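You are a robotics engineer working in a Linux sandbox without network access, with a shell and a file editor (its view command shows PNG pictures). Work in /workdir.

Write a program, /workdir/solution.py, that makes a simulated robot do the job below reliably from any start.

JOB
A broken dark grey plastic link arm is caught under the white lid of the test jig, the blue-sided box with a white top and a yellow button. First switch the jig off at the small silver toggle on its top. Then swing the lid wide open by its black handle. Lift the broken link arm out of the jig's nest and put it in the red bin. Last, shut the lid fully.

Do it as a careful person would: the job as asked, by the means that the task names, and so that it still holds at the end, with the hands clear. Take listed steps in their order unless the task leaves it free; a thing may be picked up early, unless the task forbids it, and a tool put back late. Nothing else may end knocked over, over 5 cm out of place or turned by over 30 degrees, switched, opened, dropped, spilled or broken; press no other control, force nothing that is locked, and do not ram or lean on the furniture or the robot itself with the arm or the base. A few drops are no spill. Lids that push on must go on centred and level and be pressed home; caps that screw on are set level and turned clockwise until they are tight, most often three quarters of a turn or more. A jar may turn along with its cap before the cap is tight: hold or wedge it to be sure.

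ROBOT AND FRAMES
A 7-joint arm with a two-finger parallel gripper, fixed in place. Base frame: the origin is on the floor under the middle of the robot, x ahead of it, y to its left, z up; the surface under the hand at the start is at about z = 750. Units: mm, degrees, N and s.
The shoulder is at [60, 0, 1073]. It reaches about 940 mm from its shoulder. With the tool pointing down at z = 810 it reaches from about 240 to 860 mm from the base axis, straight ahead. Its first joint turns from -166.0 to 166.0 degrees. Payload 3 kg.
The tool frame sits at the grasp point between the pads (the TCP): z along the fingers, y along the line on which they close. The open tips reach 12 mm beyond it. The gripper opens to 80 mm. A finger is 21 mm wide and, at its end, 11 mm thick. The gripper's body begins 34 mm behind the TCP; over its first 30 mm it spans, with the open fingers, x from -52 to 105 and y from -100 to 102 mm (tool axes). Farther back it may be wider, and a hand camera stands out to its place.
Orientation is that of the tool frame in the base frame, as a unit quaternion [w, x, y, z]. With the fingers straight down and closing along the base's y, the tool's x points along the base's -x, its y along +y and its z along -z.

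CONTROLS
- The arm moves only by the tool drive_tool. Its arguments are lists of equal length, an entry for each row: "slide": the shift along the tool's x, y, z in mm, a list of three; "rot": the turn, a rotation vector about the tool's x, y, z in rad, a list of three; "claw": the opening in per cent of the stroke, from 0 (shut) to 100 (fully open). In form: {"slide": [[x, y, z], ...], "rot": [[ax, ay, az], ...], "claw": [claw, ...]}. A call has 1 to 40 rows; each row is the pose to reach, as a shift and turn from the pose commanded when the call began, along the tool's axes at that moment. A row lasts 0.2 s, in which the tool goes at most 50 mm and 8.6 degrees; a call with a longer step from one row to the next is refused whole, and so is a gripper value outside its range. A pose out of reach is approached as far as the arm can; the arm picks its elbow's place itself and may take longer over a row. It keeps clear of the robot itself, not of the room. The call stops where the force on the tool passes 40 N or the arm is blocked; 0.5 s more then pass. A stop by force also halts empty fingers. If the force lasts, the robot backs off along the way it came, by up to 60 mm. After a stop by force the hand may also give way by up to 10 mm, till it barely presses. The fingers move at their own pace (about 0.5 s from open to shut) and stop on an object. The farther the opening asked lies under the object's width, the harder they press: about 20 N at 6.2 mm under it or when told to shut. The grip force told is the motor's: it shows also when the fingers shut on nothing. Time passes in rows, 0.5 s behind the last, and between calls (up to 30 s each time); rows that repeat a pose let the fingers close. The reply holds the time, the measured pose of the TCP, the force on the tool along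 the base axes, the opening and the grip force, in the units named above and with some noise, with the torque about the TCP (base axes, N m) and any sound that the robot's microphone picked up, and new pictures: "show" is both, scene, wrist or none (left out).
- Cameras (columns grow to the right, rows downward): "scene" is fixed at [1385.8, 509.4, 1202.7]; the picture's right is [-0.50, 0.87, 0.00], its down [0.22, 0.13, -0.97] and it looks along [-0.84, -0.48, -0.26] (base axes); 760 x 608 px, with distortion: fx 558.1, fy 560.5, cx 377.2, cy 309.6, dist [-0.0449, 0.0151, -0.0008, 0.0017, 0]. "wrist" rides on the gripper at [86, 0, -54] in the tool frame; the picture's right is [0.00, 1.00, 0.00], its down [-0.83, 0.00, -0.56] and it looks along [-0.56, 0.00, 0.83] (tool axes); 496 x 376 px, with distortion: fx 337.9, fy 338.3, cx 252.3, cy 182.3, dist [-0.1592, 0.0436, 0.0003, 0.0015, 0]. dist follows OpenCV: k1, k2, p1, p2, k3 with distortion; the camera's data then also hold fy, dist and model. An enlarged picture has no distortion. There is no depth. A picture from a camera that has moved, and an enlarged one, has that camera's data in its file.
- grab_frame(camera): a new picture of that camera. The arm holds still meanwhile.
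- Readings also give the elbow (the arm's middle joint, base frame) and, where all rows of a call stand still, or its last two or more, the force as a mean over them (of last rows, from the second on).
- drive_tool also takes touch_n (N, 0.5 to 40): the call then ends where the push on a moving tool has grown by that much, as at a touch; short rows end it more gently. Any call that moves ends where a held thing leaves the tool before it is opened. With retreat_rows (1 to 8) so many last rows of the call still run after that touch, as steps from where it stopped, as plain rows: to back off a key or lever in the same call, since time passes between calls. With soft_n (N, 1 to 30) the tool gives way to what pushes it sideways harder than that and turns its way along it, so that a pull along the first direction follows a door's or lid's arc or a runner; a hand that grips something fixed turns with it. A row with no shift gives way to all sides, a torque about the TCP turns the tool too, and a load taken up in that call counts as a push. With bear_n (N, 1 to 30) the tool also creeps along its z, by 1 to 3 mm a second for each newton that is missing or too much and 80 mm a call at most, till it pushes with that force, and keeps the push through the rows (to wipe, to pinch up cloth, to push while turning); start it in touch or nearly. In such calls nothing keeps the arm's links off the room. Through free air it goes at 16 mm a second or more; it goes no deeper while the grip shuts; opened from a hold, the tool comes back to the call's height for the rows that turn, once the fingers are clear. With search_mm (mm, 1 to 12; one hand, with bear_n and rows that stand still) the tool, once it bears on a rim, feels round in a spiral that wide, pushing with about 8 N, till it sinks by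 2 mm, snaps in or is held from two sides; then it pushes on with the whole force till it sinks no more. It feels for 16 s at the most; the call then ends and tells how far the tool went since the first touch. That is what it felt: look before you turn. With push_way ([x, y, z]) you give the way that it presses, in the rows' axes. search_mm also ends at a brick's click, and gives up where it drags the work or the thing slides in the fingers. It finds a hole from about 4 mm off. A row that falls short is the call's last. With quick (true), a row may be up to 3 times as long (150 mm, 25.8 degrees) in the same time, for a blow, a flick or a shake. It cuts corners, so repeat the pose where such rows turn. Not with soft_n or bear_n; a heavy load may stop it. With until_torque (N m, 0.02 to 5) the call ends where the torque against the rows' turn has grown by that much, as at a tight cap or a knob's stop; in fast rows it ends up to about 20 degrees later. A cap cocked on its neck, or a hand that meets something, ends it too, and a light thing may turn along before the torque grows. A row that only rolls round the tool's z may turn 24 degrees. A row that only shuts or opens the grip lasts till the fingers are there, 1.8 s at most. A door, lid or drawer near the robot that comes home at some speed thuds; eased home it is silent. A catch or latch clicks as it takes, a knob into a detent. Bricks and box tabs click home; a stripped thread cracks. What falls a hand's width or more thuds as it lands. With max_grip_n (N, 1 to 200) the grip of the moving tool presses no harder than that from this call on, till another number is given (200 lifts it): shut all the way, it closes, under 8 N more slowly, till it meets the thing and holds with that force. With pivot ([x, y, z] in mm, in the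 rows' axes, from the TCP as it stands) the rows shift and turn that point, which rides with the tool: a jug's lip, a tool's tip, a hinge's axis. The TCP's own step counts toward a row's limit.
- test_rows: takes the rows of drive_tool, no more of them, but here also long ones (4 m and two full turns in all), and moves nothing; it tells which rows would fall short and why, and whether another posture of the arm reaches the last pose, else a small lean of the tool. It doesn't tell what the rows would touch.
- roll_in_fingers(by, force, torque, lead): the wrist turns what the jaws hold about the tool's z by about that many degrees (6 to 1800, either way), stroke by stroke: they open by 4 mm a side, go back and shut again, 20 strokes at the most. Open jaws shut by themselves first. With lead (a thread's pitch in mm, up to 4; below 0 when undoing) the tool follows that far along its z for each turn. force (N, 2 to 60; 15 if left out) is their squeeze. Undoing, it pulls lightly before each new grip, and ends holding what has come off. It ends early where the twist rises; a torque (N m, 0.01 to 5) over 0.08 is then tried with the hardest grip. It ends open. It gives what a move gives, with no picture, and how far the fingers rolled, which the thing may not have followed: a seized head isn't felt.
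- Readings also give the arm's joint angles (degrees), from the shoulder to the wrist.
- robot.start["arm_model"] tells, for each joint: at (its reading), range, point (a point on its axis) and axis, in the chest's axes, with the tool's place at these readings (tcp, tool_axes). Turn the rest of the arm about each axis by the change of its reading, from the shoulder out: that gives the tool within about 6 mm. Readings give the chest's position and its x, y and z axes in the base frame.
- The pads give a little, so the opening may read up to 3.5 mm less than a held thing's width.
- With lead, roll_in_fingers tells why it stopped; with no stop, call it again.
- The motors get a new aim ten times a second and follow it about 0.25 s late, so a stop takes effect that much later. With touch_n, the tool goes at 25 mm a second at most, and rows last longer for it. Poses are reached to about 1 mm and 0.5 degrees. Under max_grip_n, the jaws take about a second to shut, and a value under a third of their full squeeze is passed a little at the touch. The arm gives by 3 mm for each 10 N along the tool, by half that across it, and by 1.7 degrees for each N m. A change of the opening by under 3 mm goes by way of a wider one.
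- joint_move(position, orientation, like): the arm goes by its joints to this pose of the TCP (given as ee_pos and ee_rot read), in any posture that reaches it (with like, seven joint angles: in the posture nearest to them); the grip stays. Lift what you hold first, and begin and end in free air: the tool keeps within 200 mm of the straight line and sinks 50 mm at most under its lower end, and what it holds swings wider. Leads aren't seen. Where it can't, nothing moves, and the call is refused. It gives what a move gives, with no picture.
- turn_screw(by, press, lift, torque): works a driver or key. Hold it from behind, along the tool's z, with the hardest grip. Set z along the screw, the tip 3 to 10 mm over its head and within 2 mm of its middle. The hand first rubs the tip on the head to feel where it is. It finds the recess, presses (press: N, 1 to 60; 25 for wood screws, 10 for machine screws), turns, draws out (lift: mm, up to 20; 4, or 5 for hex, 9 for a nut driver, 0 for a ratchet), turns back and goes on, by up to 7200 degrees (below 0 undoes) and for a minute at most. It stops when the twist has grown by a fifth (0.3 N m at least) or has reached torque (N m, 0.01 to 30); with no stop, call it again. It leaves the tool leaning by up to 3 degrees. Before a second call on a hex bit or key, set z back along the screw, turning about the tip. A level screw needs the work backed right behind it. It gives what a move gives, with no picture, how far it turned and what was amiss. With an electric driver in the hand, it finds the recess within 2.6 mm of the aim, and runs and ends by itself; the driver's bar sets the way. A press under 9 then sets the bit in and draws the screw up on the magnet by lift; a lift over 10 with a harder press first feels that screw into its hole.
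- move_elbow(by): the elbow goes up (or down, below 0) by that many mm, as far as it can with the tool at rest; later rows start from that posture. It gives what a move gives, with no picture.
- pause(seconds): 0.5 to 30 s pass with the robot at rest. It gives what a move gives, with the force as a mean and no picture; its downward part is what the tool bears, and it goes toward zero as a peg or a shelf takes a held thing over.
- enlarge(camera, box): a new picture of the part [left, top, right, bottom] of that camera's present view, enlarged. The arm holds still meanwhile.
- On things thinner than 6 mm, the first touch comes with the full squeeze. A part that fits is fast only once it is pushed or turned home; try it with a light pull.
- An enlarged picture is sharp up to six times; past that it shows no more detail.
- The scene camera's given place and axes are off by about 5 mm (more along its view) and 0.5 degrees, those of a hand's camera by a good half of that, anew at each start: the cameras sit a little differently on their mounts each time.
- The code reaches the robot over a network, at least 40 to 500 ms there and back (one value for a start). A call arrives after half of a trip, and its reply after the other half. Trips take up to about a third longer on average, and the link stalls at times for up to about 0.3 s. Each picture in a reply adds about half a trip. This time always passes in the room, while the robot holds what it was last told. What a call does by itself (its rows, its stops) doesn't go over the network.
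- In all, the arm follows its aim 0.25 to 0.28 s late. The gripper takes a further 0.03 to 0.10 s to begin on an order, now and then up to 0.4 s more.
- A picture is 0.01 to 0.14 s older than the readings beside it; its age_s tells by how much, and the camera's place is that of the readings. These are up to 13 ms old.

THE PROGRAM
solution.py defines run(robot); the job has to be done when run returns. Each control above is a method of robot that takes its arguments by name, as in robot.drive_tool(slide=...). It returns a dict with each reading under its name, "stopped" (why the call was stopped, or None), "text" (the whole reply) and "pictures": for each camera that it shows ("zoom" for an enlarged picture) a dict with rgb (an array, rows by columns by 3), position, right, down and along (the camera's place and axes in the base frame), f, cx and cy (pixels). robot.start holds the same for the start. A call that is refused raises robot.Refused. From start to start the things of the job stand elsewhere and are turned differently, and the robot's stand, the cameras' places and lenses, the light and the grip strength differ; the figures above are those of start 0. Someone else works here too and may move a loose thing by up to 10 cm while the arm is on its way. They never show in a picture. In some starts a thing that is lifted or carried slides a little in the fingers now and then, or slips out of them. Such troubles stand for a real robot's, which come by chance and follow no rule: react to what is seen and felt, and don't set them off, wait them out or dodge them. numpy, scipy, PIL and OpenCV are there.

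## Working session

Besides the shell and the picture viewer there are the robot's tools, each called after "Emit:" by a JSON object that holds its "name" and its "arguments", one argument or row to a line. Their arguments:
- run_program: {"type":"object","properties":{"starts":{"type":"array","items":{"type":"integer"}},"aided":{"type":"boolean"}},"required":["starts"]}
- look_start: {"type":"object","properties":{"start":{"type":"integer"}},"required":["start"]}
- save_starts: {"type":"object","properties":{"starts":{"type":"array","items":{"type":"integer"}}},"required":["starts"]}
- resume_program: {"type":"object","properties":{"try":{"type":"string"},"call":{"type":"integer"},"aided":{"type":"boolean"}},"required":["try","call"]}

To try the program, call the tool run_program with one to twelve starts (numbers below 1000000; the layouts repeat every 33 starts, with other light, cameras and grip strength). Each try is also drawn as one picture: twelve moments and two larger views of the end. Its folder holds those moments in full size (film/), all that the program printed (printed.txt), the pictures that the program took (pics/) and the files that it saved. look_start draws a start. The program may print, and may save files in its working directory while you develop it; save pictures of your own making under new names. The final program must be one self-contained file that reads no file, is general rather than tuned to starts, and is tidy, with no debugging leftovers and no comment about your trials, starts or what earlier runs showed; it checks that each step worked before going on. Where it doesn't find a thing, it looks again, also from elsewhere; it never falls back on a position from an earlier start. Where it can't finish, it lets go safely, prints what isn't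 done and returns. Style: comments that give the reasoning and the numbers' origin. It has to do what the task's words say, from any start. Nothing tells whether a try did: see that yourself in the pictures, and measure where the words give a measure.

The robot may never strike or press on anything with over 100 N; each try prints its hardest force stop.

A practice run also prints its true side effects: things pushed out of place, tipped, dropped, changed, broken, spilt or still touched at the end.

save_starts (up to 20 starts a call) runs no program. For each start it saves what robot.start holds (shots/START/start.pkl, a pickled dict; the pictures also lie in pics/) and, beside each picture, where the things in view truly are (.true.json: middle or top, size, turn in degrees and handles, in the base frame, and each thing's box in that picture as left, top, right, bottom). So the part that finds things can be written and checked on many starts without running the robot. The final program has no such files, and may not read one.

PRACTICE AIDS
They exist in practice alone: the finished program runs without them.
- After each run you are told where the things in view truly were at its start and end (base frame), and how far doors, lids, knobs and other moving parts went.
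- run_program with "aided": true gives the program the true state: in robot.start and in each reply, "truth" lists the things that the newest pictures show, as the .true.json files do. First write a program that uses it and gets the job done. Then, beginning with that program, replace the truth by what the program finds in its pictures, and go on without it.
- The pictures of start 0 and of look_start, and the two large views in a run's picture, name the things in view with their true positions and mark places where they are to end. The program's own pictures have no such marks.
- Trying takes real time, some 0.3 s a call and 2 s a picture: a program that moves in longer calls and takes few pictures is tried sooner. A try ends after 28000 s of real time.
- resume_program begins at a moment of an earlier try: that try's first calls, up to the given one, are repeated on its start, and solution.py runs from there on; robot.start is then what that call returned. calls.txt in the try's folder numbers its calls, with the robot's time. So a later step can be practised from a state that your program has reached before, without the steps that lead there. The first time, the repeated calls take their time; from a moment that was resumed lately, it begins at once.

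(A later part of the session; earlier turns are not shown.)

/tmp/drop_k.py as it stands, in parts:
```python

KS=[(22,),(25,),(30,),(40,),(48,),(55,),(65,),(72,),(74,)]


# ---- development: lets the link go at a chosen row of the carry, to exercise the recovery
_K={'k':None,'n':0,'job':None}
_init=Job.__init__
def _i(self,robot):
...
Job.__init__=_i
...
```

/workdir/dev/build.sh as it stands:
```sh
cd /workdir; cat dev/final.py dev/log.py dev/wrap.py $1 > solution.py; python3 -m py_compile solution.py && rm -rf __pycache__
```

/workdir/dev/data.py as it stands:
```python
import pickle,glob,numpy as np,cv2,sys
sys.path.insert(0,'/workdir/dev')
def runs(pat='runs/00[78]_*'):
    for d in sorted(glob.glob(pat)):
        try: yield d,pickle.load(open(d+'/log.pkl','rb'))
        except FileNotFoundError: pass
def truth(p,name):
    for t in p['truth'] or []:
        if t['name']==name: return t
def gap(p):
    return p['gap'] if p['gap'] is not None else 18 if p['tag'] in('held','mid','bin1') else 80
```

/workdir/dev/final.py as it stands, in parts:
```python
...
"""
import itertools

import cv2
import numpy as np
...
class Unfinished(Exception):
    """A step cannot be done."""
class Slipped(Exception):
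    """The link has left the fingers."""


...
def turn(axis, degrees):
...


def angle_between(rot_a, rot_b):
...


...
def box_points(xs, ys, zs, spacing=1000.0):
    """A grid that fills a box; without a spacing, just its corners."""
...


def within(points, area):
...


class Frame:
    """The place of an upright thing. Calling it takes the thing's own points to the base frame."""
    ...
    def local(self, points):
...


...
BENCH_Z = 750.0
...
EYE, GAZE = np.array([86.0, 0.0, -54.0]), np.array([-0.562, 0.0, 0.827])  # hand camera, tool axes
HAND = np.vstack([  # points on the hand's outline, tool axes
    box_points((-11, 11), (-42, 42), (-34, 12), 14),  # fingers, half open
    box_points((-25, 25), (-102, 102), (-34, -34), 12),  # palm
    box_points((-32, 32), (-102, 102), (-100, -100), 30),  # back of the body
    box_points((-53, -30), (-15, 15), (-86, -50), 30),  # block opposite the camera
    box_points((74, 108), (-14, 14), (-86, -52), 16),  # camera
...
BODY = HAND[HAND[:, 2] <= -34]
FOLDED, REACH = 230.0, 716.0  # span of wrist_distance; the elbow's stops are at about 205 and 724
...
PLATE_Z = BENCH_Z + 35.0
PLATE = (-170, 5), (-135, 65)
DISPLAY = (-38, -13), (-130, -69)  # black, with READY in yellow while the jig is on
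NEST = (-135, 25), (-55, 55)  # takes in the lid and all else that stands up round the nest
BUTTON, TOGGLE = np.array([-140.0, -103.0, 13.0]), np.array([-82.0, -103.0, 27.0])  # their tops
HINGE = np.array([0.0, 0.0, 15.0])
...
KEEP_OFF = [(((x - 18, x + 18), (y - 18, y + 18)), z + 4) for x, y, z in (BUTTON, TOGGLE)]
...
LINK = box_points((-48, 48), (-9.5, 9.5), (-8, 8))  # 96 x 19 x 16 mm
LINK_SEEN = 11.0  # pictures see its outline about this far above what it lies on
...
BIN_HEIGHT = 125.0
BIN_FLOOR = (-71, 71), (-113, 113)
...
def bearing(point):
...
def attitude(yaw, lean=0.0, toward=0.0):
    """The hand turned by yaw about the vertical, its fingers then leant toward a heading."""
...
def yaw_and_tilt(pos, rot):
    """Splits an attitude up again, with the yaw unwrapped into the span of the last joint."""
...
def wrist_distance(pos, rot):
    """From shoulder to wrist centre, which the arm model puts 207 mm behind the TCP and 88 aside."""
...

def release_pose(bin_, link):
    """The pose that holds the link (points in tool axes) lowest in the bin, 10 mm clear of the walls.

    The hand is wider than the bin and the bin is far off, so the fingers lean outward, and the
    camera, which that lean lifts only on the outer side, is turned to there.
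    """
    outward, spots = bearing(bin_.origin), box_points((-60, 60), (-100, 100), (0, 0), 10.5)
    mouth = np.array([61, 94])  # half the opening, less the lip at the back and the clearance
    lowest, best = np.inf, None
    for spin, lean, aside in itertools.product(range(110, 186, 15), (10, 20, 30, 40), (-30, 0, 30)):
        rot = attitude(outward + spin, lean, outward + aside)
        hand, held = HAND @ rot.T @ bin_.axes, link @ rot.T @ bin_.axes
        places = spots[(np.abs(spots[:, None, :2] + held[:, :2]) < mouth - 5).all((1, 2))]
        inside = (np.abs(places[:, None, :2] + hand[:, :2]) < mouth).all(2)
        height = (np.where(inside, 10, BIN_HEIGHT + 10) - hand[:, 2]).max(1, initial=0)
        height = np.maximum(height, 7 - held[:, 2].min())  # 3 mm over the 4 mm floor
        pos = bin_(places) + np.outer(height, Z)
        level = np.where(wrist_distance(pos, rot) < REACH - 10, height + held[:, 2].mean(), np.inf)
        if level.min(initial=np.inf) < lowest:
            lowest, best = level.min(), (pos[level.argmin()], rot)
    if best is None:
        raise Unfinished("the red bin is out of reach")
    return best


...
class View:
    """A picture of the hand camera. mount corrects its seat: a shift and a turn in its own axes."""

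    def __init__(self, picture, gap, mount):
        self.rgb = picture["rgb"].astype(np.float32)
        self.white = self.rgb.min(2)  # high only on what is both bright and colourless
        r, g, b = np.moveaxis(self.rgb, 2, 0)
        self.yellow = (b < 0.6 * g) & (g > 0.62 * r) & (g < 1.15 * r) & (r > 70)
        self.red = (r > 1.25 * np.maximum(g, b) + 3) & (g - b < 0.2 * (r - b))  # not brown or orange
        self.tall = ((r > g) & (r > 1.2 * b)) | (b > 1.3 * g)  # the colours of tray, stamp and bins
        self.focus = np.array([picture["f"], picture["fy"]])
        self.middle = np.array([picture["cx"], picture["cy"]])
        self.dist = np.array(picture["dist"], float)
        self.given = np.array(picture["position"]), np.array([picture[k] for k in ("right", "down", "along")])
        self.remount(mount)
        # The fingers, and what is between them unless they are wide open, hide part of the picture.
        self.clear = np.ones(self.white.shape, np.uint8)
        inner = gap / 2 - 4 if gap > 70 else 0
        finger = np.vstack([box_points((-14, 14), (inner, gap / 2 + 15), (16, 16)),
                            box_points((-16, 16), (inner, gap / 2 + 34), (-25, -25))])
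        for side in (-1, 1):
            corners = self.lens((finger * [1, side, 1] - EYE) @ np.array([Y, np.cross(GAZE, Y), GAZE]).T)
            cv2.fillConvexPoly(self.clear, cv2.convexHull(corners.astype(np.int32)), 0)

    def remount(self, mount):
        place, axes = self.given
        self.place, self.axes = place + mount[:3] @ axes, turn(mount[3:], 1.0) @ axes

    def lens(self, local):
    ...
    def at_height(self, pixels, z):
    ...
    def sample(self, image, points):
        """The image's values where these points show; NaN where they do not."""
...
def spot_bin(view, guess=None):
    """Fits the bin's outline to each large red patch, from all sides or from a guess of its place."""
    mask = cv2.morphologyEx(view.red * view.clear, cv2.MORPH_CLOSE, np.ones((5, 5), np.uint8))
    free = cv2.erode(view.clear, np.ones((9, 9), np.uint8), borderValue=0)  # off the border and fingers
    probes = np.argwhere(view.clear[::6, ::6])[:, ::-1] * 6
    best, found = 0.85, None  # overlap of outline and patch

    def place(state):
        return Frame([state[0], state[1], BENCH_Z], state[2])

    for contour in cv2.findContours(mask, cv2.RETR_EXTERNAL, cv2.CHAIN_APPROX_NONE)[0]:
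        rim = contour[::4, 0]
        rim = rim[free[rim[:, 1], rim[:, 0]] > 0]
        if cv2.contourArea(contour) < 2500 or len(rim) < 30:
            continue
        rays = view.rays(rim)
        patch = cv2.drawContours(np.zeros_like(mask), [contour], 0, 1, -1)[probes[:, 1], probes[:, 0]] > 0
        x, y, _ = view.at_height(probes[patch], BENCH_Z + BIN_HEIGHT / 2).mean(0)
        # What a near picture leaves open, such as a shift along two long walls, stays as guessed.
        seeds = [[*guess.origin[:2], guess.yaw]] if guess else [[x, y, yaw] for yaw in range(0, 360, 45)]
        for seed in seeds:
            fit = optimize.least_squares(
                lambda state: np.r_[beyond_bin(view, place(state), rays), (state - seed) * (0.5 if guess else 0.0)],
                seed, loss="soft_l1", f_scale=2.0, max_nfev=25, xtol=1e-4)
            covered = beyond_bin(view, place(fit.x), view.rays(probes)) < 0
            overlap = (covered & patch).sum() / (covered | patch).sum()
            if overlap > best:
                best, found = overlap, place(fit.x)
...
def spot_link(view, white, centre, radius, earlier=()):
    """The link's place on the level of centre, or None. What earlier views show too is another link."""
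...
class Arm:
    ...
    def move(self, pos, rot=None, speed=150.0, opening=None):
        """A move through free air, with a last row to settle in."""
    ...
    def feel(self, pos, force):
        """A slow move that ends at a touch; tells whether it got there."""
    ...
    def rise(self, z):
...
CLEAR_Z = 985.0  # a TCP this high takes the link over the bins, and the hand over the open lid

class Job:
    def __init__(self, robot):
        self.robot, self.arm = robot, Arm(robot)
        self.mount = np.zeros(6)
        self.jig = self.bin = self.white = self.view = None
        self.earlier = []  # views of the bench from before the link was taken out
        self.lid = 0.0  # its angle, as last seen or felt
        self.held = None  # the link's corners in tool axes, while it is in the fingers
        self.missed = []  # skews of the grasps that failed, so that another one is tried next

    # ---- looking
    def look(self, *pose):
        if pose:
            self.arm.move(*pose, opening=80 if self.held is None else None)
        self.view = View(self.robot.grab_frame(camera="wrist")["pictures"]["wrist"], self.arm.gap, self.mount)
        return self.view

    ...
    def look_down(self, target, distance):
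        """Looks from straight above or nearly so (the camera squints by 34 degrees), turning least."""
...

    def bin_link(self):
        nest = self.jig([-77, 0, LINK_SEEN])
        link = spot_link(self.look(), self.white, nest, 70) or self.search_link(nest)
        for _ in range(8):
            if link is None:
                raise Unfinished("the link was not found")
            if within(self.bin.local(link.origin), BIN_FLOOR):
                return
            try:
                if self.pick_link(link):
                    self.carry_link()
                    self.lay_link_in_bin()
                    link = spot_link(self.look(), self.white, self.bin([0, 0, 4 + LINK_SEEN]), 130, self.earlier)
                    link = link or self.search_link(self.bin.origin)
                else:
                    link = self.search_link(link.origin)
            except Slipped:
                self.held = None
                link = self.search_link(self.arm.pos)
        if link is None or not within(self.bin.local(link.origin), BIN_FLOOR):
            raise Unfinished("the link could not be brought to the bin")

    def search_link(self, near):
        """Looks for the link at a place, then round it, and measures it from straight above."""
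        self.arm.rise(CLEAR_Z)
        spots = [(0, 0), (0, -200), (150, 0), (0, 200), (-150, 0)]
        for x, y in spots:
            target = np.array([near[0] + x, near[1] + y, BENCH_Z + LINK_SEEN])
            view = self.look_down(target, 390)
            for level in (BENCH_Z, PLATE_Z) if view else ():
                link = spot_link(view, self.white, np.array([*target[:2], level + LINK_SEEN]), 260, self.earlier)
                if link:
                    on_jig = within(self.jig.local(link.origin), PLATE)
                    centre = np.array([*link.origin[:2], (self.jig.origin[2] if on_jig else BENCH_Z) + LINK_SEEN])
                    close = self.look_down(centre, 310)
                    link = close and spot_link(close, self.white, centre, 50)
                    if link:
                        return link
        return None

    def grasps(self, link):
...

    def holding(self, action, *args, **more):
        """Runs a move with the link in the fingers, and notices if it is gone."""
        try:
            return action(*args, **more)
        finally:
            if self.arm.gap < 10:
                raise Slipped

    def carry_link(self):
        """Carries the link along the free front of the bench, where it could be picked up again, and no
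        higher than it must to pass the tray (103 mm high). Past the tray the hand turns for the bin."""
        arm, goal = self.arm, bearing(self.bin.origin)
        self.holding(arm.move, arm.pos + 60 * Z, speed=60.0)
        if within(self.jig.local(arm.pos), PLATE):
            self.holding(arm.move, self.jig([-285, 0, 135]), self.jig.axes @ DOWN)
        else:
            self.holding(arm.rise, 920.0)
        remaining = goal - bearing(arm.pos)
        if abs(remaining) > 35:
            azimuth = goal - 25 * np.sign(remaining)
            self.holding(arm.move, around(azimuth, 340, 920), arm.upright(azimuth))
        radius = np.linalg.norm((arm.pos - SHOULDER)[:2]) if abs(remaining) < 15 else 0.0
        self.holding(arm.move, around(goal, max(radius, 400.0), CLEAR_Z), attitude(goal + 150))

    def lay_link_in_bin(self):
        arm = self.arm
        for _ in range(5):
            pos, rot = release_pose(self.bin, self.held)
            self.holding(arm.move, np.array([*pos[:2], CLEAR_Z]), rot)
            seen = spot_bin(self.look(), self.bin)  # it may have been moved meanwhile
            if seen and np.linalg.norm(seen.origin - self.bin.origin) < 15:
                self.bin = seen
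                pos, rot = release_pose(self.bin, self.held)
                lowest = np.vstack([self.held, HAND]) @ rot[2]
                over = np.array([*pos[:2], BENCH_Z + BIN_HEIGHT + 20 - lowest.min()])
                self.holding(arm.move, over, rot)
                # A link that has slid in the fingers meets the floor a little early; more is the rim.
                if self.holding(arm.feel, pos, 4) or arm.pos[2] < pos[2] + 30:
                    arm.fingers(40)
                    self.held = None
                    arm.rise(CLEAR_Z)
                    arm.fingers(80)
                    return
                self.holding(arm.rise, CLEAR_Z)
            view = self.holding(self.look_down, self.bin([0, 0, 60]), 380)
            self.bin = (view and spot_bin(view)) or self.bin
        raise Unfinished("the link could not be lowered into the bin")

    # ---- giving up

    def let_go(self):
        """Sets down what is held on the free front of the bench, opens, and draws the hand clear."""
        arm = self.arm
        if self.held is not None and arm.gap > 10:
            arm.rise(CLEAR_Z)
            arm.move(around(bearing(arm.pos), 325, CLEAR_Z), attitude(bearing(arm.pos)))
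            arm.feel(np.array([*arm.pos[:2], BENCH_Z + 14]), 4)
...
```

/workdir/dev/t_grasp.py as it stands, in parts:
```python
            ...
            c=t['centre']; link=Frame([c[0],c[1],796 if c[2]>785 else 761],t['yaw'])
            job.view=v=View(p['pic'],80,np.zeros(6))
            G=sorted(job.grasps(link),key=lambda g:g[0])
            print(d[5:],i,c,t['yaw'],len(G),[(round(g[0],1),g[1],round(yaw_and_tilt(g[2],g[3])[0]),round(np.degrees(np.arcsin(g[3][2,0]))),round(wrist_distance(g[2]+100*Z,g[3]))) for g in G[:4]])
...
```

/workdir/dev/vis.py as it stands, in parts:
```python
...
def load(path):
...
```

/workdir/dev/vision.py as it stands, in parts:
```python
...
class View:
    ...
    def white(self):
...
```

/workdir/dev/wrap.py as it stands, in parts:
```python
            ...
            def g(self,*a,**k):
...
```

View /workdir/dev/t.jpg

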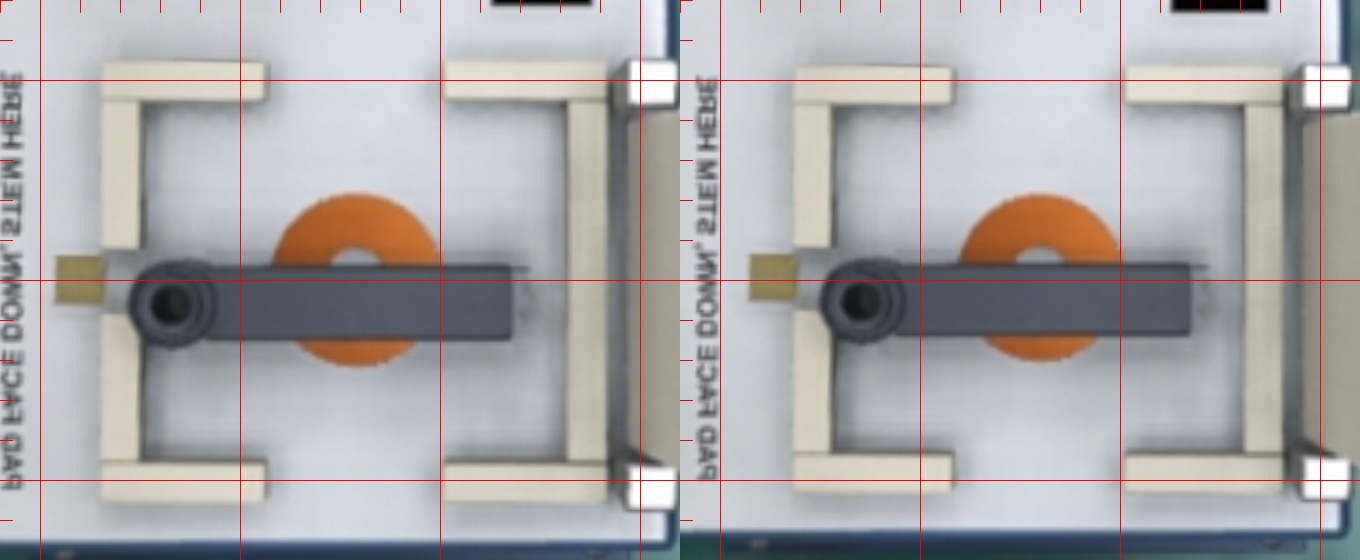

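```bash
cd /workdir && python3 - <<'EOF'
p='dev/final.py'; s=open(p).read()
def rep(a,b,n=1):
    global s
    assert s.count(a)==n,(a,s.count(a))
    s=s.replace(a,b)
def between(a,b,new):
    global s
    i=s.index(a); j=s.index(b,i); s=s[:i]+new+s[j:]

rep('''NEST = (-135, 25), (-55, 55)  # takes in the lid and all else that stands up round the nest
''','''NEST = (-135, 25), (-55, 55)  # takes in the lid and the 10 mm rails round the nest
NEST_FLOOR = (-120, -21), (-42, 42)  # inside the rails, with 2 mm to spare
''')
# views hide the held link too
between('    def __init__(self, picture, gap, mount):','        self.rgb = picture','    def __init__(self, picture, mount, gap, held):\n')
between('        # The fingers, and what is between them','    def remount','''        # The fingers and the link in them (its corners in tool axes) hide part of the picture.
        inner = gap / 2 - 4 if gap > 70 else 0
        finger = np.vstack([box_points((-14, 14), (inner, gap / 2 + 15), (16, 16)),
                            box_points((-16, 16), (inner, gap / 2 + 34), (-25, -25))])
        self.clear = np.ones(self.white.shape, np.uint8)
        for part in [finger, finger * [1, -1, 1]] + ([] if held is None else [1.25 * held]):
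            corners = self.lens((part - EYE) @ np.array([Y, np.cross(GAZE, Y), GAZE]).T)
            cv2.fillConvexPoly(self.clear, cv2.convexHull(corners.astype(np.int32)), 0)

''')
rep('''        self.view = View(self.robot.grab_frame(camera="wrist")["pictures"]["wrist"], self.arm.gap, self.mount)
''','''        picture = self.robot.grab_frame(camera="wrist")["pictures"]["wrist"]
        self.view = View(picture, self.mount, self.arm.gap, self.held)
''')
between('    mask = cv2.morphologyEx(view.red','        x, y, _ = view.at_height(probes[patch]','''    mask = cv2.morphologyEx(view.red * view.clear, cv2.MORPH_CLOSE, np.ones((5, 5), np.uint8))
    free = cv2.erode(view.clear, np.ones((9, 9), np.uint8), borderValue=0)  # off the border and fingers
    _, labels = cv2.connectedComponents(mask | (1 - view.clear))  # what the hand parts is one patch
    probes = np.argwhere(view.clear[::6, ::6])[:, ::-1] * 6
    best, found = 0.85, None  # overlap of outline and patch

    def place(state):
        return Frame([state[0], state[1], BENCH_Z], state[2])

    for label in np.flatnonzero(np.bincount(labels[mask > 0]) > 2500):
        contours, _ = cv2.findContours(mask * (labels == label), cv2.RETR_EXTERNAL, cv2.CHAIN_APPROX_NONE)
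        rim = np.vstack(contours)[::4, 0]
        rim = rim[free[rim[:, 1], rim[:, 0]] > 0]
        if len(rim) < 30:
            continue
        rays = view.rays(rim)
        patch = cv2.drawContours(np.zeros_like(mask), contours, -1, 1, -1)[probes[:, 1], probes[:, 0]] > 0
''')
rep('''        self.missed = []  # skews of the grasps that failed, so that another one is tried next
''','''        self.tried, self.blocked = [], []  # ways of grasping used so far; skews at which the palm met something
''')
between('    def bin_link(self):','    def holding(self','''    def bin_link(self):
        arm, nest = self.arm, self.jig([-77, 0, LINK_SEEN])
        link = spot_link(self.look(), self.white, nest, 70) or self.search_link(nest)
        for _ in range(8):
            if link is None or within(self.bin.local(link.origin), BIN_FLOOR):
                break
            try:
                if self.pick_link(link):
                    self.carry_link()
                    self.lay_link_in_bin()
                    link = spot_link(self.look(), self.white, self.bin([0, 0, 4 + LINK_SEEN]), 130, self.earlier)
                    link = link or self.search_link(self.bin.origin)
                else:
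                    link = self.search_link(link.origin)
            except Slipped as slip:
                self.held = None
                arm.fingers(20)  # till they are opened, the loss would end the next move too
                link = self.search_link(arm.pos, (arm.pos + slip.since) / 2, slip.since)
        if link is None:
            raise Unfinished("the link was not found")
        if not within(self.bin.local(link.origin), BIN_FLOOR):
            raise Unfinished("the link could not be brought to the bin")

    def search_link(self, *places):
        """Looks for the link at these places, then round the first, and measures it from straight above."""
        self.arm.rise(CLEAR_Z)
        done = []
        for place in [*places, *(places[0] + 180 * way for way in (-Y, X, Y, -X))]:
            target = np.array([*place[:2], BENCH_Z + LINK_SEEN])
            if any(np.linalg.norm(target - old) < 100 for old in done):
                continue
            done.append(target)
            view = self.look_down(target, 390)
            for raised in (False, True) if view else ():
                lift = (self.jig.origin[2] - BENCH_Z) * Z
                link = spot_link(view, self.white, target + raised * lift, 260, self.earlier)
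                on_jig = link and within(self.jig.local(link.origin), PLATE)
                if link and (on_jig or not raised):
                    centre = np.array([*link.origin[:2], target[2]]) + on_jig * lift
                    close = self.look_down(centre, 310)
                    link = close and spot_link(close, self.white, centre, 50, self.earlier)
                    if link:
                        return link
        return None

    def grasps(self, link):
        """Ways to take the link across its width, each with a cost for how awkward it is.

        Taken at one end with leaning fingers, it will hang down into the bin. Closing fingers turn it
        into line from up to 50 degrees askew, so the wide palm can be turned away from tall things.
        """
        ways = enumerate(((31, 30), (28, 15), (0, 0), (-28, -30)))  # mm off its middle, and the lean
        for (way, (offset, lean)), end, skew in itertools.product(ways, (0, 180), (0, 25, -25, 50, -50)):
            yaw = link.yaw + end + skew
            rot = attitude(yaw, lean, yaw)
            # The fingers' lowest corner stays 2 mm over what the link lies on, and they open to 10 mm
            # beyond each side of it, as their 21 mm wide pads meet it.
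            lift = (np.abs(rot[2]) @ [10.5, 0, 12] + 2 - LINK_SEEN) * Z
            opening = (19 + 21 * abs(np.sin(np.radians(skew)))) / np.cos(np.radians(skew)) + 20
            pos = link.origin + turn(Z, link.yaw + end) @ [-offset, 0, 0] + lift
            cost = way + abs(skew) / 15 + 3 * self.tried.count(way) + 4 * self.blocked.count(skew)
            held = ((LINK + [offset, 0, 8 - LINK_SEEN]) @ turn(Z, yaw).T - lift) @ rot
            yield Grasp(cost + self.hindrance(pos, rot, opening), way, skew, pos, rot, opening, held)

    def hindrance(self, pos, rot, opening):
        """What speaks against coming down to this pose; infinite where the hand must not or cannot."""
        stretch = wrist_distance(pos + np.outer([0, 50, 100, 150], Z), rot)
        twist = yaw_and_tilt(pos, rot)[0] - bearing(pos)  # the last joint allows -119 to 209
        fingers = box_points((-10.5, 10.5), (-opening / 2 - 11, opening / 2 + 11), (-10, 12), 3)
        hand, body, fingers = (self.jig.local(pos + points @ rot.T) for points in (HAND, BODY, fingers))
        floor = np.where(within(body, PLATE), 0.0, BENCH_Z - PLATE_Z)
        if (stretch.min() < FOLDED or stretch.max() > REACH or not -105 < twist < 195
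                or (body[:, 2] < floor + 20).any()  # the scale is 18 mm high
                or any((within(hand, area) & (hand[:, 2] < top)).any() for area, top in KEEP_OFF)):
            return np.inf
        cost = max(FOLDED + 60 - stretch.min(), 0) / 10
        if within(self.jig.local(pos), PLATE):
            return cost + 5 * (within(fingers, NEST) & ~within(fingers, NEST_FLOOR) & (fingers[:, 2] < 10)).any()
        low = self.jig(body[body[:, 2] < floor + BIN_HEIGHT + 5])
        return cost + 3 * np.sqrt(np.nansum(self.view.sample(self.view.tall, low)))

    def pick_link(self, link):
        """Comes down by touch, as the link may lie on something, and tells by the gap whether it has it."""
        arm, grasp = self.arm, min(self.grasps(link), key=lambda grasp: grasp.cost)
        if grasp.cost == np.inf:
            raise Unfinished("the link lies where the hand cannot take it")
        arm.move(np.array([*grasp.pos[:2], 940.0]), grasp.rot, opening=grasp.opening)
        if not arm.feel(grasp.pos, 4):
            arm.move(arm.pos + 1.5 * Z)
        if arm.pos[2] > grasp.pos[2] + 30:
            self.blocked.append(grasp.skew)
            return False
        self.tried.append(grasp.way)
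        arm.fingers(0, max_grip_n=200)
        if not 12 < arm.gap < 27:  # 16 or 19 mm, or 25 over its corners, less what the pads give
            arm.fingers(grasp.opening)
            return False
        self.held = grasp.held
        return True

''')
between('    def holding(self','    def carry_link','''    def holding(self, action, *args, **more):
        """Runs a move with the link in the fingers, and notices if it is gone."""
        since = self.arm.pos
        try:
            return action(*args, **more)
        finally:
            if self.arm.gap < 10:
                raise Slipped(since)

''')
rep('''    """The link has left the fingers."""
''','''    """The link has left the fingers, somewhere on the way from the place since."""

    def __init__(self, since):
        super().__init__("the link has slipped")
        self.since = since
''')
rep('''import itertools

import cv2''','''import collections
import itertools

import cv2''')
rep('''

class Job:''','''
Grasp = collections.namedtuple("Grasp", "cost way skew pos rot opening held")


class Job:''')
between('    def lay_link_in_bin(self):','    # ---- giving up','''    def lay_link_in_bin(self):
        arm = self.arm
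        for distance in (380, 430, 340, 400):
            pos, rot = release_pose(self.bin, self.held)
            self.holding(arm.move, np.array([*pos[:2], CLEAR_Z]), rot)
            seen = spot_bin(self.look(), self.bin)
            if not seen or np.linalg.norm(seen.origin - self.bin.origin) > 15:
                # It has been moved meanwhile, or shows badly from here.
                view = self.holding(self.look_down, self.bin([0, 0, 60]), distance)
                seen = view and spot_bin(view)
                if not seen:
                    continue
            self.bin = seen
            pos, rot = release_pose(self.bin, self.held)
            if angle_between(rot, arm.rot) > 25:
                self.holding(arm.move, np.array([*pos[:2], CLEAR_Z]), rot)
            lowest = (np.vstack([self.held, HAND]) @ rot[2]).min()
            self.holding(arm.move, np.array([*pos[:2], BENCH_Z + BIN_HEIGHT + 20 - lowest]), rot)
            # A link that has slid in the fingers meets the floor a little early; more is the rim.
            if self.holding(arm.feel, pos, 4) or arm.pos[2] < pos[2] + 30:
                arm.fingers(40)
                self.held = None
                arm.rise(CLEAR_Z)
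                arm.fingers(80)
                return
            self.holding(arm.rise, CLEAR_Z)
        raise Unfinished("the link could not be lowered into the bin")

''')
open(p,'w').write(s)
EOF
awk 'length>120{print FILENAME": "FNR": "length}' dev/final.py; cat dev/t_all.py | head -60
```

```text
import sys,time; sys.path.insert(0,'dev')
from data import *; from final import *
np.set_printoptions(precision=1,suppress=True,linewidth=200)
for d,L in runs('runs/008*'):
    P={p['tag']:p for p in L['pics'] if p['cam']=='wrist'}
    H=[truth(p,'tester lid') for p in L['pics'] if truth(p,'tester lid')][0]['pivot']; O=np.array(H)-[0,0,15]
    V=lambda t,m=np.zeros(6):View(P[t]['pic'],gap(P[t]),m)
    jig,m=fit_jig([V(t) for t in ('jig0','jig1','jig2')],spot_jig(V('jig0')))
    print(d,jig.origin-O,[(t,bool(display_is_dark(V(t,m),jig))) for t in('jig0','jig2','off','shut')])
    print('   ',[(t,truth(P[t],'tester lid')['now'],lid_angle(V(t,m),jig,False),lid_angle(V(t,m),jig,True)) for t in('jig0','jig1','jig2','open','nest','shut')])
    T=truth(P['bin0'],'reject bin'); b=spot_bin(V('bin0')); b1=spot_bin(V('bin1',m),b)
    print('   bin',b.origin-T['centre'],round(b.yaw-T['yaw'],1),b1.origin-T['centre'],round(b1.yaw-T['yaw'],1))
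    w=top_colour(V('jig2',m),jig); l=spot_link(V('open',m),w,jig([-77,0,11]),70); print('   link',l.origin-O,l.yaw,spot_link(V('open2',m),w,jig([-77,0,11]),70))
    class J: pass
    j=Job.__new__(Job); j.jig=jig
    for link in (l,Frame([400,0,761],0)):
      for pos,rot in j.grasps(link):
        held=(link(LINK-3*Z)-pos)@rot; t0=time.time(); p,R=release_pose(b1,held); print('      low',((p+held@R.T)[:,2].min()-754).round(),'mid',((p+held@R.T)[:,2].mean()-762).round(),end='')
    print()
```

```bash
cd /workdir && python3 - <<'EOF'
p='dev/final.py'; s=open(p).read()
def rep(a,b,n=1):
    global s
    assert s.count(a)==n,(a,s.count(a))
    s=s.replace(a,b)
def between(a,b,new):
    global s
    i=s.index(a); j=s.index(b,i); s=s[:i]+new+s[j:]
rep('''def release_pose(bin_, link):
    """The pose that holds the link (points in tool axes) lowest in the bin, 10 mm clear of the walls.
''','''def release_pose(bin_, link, clearance):
    """The pose that holds the link (points in tool axes) lowest in the bin, clear of the walls.
''')
rep('''    mouth = np.array([61, 94])  # half the opening, less the lip at the back and the clearance
''','''    mouth = np.array([71, 104]) - clearance  # half the opening, less the lip at the back
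''')
rep('for distance in (380, 430, 340, 400):','for distance, clearance in ((380, 10), (430, 15), (340, 20), (400, 25)):')
rep('release_pose(self.bin, self.held)','release_pose(self.bin, self.held, clearance)',2)
rep('''            # A link that has slid in the fingers meets the floor a little early; more is the rim.
            if self.holding(arm.feel, pos, 4) or arm.pos[2] < pos[2] + 30:
''','''            # A link that has slid in the fingers meets something early. Well under the rim, that will do.
            if self.holding(arm.feel, pos, 4) or arm.pos[2] + (self.held @ rot[2]).min() < BENCH_Z + BIN_HEIGHT - 30:
''')
between('            try:\n                if self.pick_link(link):','        if link is None:\n            raise Unfinished("the link was not found")','''            if not self.pick_link(link):
                link = self.search_link(link.origin)
                continue
            try:
                self.carry_link()
                self.lay_link_in_bin()
                link = spot_link(self.look(), self.white, self.bin([0, 0, 4 + LINK_SEEN]), 130, self.earlier)
                since = arm.pos
            except Slipped as slip:
                link, since, self.held = None, slip.since, None
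                arm.fingers(20)  # till they are opened, the loss would end the next move too
            lost = arm.pos
            link = link or self.search_link(lost, (lost + since) / 2, since)
            if link is None and within(self.bin.local(lost), BIN_FLOOR):
                print("The link left the fingers over the bin and lies nowhere round it, so it is hidden inside.")
                return
''')
open(p,'w').write(s)
p='dev/t_grasp.py'; s=open(p).read()
s=s.replace("View(p['pic'],80,np.zeros(6))","View(p['pic'],np.zeros(6),80,None)").replace("G=sorted(job.grasps(link),key=lambda g:g[0])","G=[(float(g.cost),(g.way,g.skew),g.pos,g.rot) for g in sorted(job.grasps(link),key=lambda g:g[0]) if g.cost<1e9]").replace("G[:4]","G[:3]")
open(p,'w').write(s)
EOF
awk 'length>120{print FILENAME": "FNR": "length}' dev/final.py; python3 dev/t_grasp.py 'runs/014_*' | cut -c1-200
cat > dev/t_bin3.py <<'EOF'
import sys,pickle,glob,numpy as np,time
sys.path.insert(0,'/workdir/dev')
from final import *
from data import truth
np.set_printoptions(precision=1,suppress=True,linewidth=200)
for d in sorted(glob.glob(sys.argv[1])):
    L=pickle.load(open(d+'/log.pkl','rb')); P=L['pics']; out=[]; guess=None; n=0
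    for i,p in enumerate(P):
        T=truth(p,'reject bin')
        if p['tag'] in('confirm_bin','lay_link_in_bin') and n<4:
            held=None; n+=1
            if p['tag']=='lay_link_in_bin':
                t=truth(p,'broken link arm'); w,x,y,z=p['ee_rot']; R=Rotation.from_quat([x,y,z,w]).as_matrix()
                c=(np.array(t['centre'])-p['ee_pos'])@R; held=LINK@turn(Y,np.degrees(np.arctan2(c[2],-c[0])) if np.hypot(c[0],c[2])>15 else 0).T+c
            v=View(p['pic'],np.zeros(6),p['gap'],held); t0=time.time()
            high=p['ee_pos'][2]>1020
            b=spot_bin(v,None if high else guess)
            if p['tag']=='confirm_bin': guess=b
            out.append(f"{i}{'H' if high else 'L'} "+(f"{(b.origin-T['centre'])[:2]} {(b.yaw-T['yaw']+180)%360-180:.1f}" if b else 'NONE'))
    print(d[5:],' | '.join(out))
EOF
python3 dev/t_bin3.py 'runs/01[1-4]_*'
```

```text
014_start19 9 [593.0, -470.0, 793.0] 0.0 14 [(0.0, (0, 0), 0, -30, 533), (1.0, (1, 0), 0, -15, 565), (2.0, (2, 0), 0, 0, 623)]
014_start19 15 [503.0, 290.0, 767.0] 155.0 27 [(5.7, (1, 0), -25, -15, 404), (5.8, (1, 25), 0, -15, 387), (9.6, (1, 50), 25, -15, 379)]
014_start23 9 [593.0, -470.0, 793.0] 0.0 14 [(0.0, (0, 0), 0, -30, 533), (1.0, (1, 0), 0, -15, 565), (2.0, (2, 0), 0, 0, 623)]
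014_start23 27 [367.0, -460.0, 759.0] 32.0 24 [(1.0, (1, 0), 32, -15, 469), (1.0, (1, 0), -148, -15, 474), (2.0, (2, 0), 32, 0, 465)]
014_start24 9 [593.0, -520.0, 793.0] 0.0 14 [(0.0, (0, 0), 0, -30, 572), (1.0, (1, 0), 0, -15, 602), (2.0, (2, 0), 0, 0, 657)]
014_start24 14 [406.0, -252.0, 759.0] 10.0 21 [(1.0, (1, 0), 10, -15, 290), (2.0, (2, 0), 10, 0, 340), (2.7, (1, 25), 35, -15, 310)]
014_start25 9 [593.0, -470.0, 793.0] 0.0 14 [(0.0, (0, 0), 0, -30, 533), (1.0, (1, 0), 0, -15, 565), (2.0, (2, 0), 0, 0, 623)]
014_start25 11 [419.0, 72.0, 759.0] 90.0 23 [(2.7, (1, 25), 115, -15, 294), (2.9, (1, 0), 90, -15, 271), (3.0, (3, 0), 90, 30, 328)]
014_start26 9 [593.0, -420.0, 793.0] 0.0 15 [(0.0, (0, 0), 0, -30, 497), (1.0, (1, 0), 0, -15, 530), (2.0, (2, 0), 0, 0, 592)]
014_start26 15 [588.0, -414.0, 797.0] 17.0 14 [(5.0, (0, 0), 17, -30, 518), (6.0, (1, 0), 17, -15, 541), (6.7, (0, 25), 42, -30, 560)]
014_start27 9 [593.0, -370.0, 793.0] 0.0 15 [(0.0, (0, 0), 0, -30, 463), (1.0, (1, 0), 0, -15, 498), (2.0, (2, 0), 0, 0, 562)]
014_start27 11 [413.0, 36.0, 758.0] 5.0 16 [(4.3, (2, 0), 5, 0, 267), (4.3, (2, 0), 185, 0, 267), (5.6, (1, -25), 160, -15, 347)]
014_start28 9 [593.0, -470.0, 793.0] 0.0 14 [(0.0, (0, 0), 0, -30, 533), (1.0, (1, 0), 0, -15, 565), (2.0, (2, 0), 0, 0, 623)]
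014_start28 13 [394.0, -243.0, 759.0] -17.0 19 [(2.0, (2, 0), -17, 0, 325), (3.7, (2, 25), 8, 0, 325), (3.7, (2, -25), -42, 0, 325)]
014_start29 9 [593.0, -470.0, 793.0] 0.0 14 [(0.0, (0, 0), 0, -30, 533), (1.0, (1, 0), 0, -15, 565), (2.0, (2, 0), 0, 0, 623)]
014_start29 11 [394.0, 108.0, 759.0] 44.0 17 [(2.7, (1, -25), 199, -15, 345), (3.0, (3, 0), 44, 30, 395), (4.3, (1, -50), 174, -15, 340)]Traceback (most recent call last):
  File "/workdir/dev/t_bin3.py", line 16, in <module>
    high=p['ee_pos'][2]>1020
         ~~~~~~~~~~~^^^
TypeError: 'NoneType' object is not subscriptable
```

```bash
cd /workdir && ls dev runs | head -100 && wc -l dev/final.py && cat dev/build.sh dev/bd.sh dev/lg.sh dev/lg2.sh
```

```text
dev:
base.py
bd.sh
binplan.py
build.sh
data.py
drop.py
e1.py
e2.py
e3.py
e4.py
e5.py
e6.py
final.py
final_v1.py
geo.py
lg.sh
lg2.sh
list.py
log.py
m_s0.jpg
m_s1.jpg
m_s2.jpg
m_w0.jpg
m_w1.jpg
m_w2.jpg
mont.py
motion.py
t.jpg
t_all.py
t_bin.py
t_bin2.py
t_bin3.py
t_grasp.py
t_jig.py
t_jig2.py
t_jig3.py
t_lid.py
t_lid2.py
t_link.py
vis.py
vision.py
wrap.py

runs:
003_start1
004_start1
005_start1
006_start1
007_start0
007_start2
008_start0
008_start12
008_start3
008_start4
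008_start5
008_start8
009_start3
010_start0
010_start12
010_start2
011_start10
011_start11
011_start13
011_start6
011_start7
011_start9
012_start14
012_start15
012_start16
012_start17
013_start18
013_start19
013_start20
013_start21
013_start22
013_start23
014_start19
014_start23
014_start24
014_start25
014_start26
014_start27
014_start28
014_start29
913 dev/final.py
cd /workdir; cat dev/final.py dev/log.py dev/wrap.py $1 > solution.py; python3 -m py_compile solution.py && rm -rf __pycache__
# usage: sh dev/bd.sh "[(3,),(10,)]"
cd /workdir; (echo; echo "KS=$1"; cat dev/drop.py) > /tmp/drop_k.py; sh dev/build.sh /tmp/drop_k.py
sed -e 's/the force on the tool changed.*/TOUCH/' -e "s/\['out of reach.*/OOR/" runs/$1/calls_log.txt | cut -c1-${2:-215}
sed -n '/raise carry_link/,$p' runs/$1/calls_log.txt | sed -e 's/the force on the tool changed.*/TOUCH/' -e "s/\['out of reach.*/OOR/" -e "s/ lid [-0-9.]* jig .*//" -e "s/('switch', [^)]*), //" -e "s/('er lid', [^)]*), //" -e "s/, ('ct bin'[^)]*)//" -e "s/; the commanded.*//" | cut -c1-${2:-190}
```

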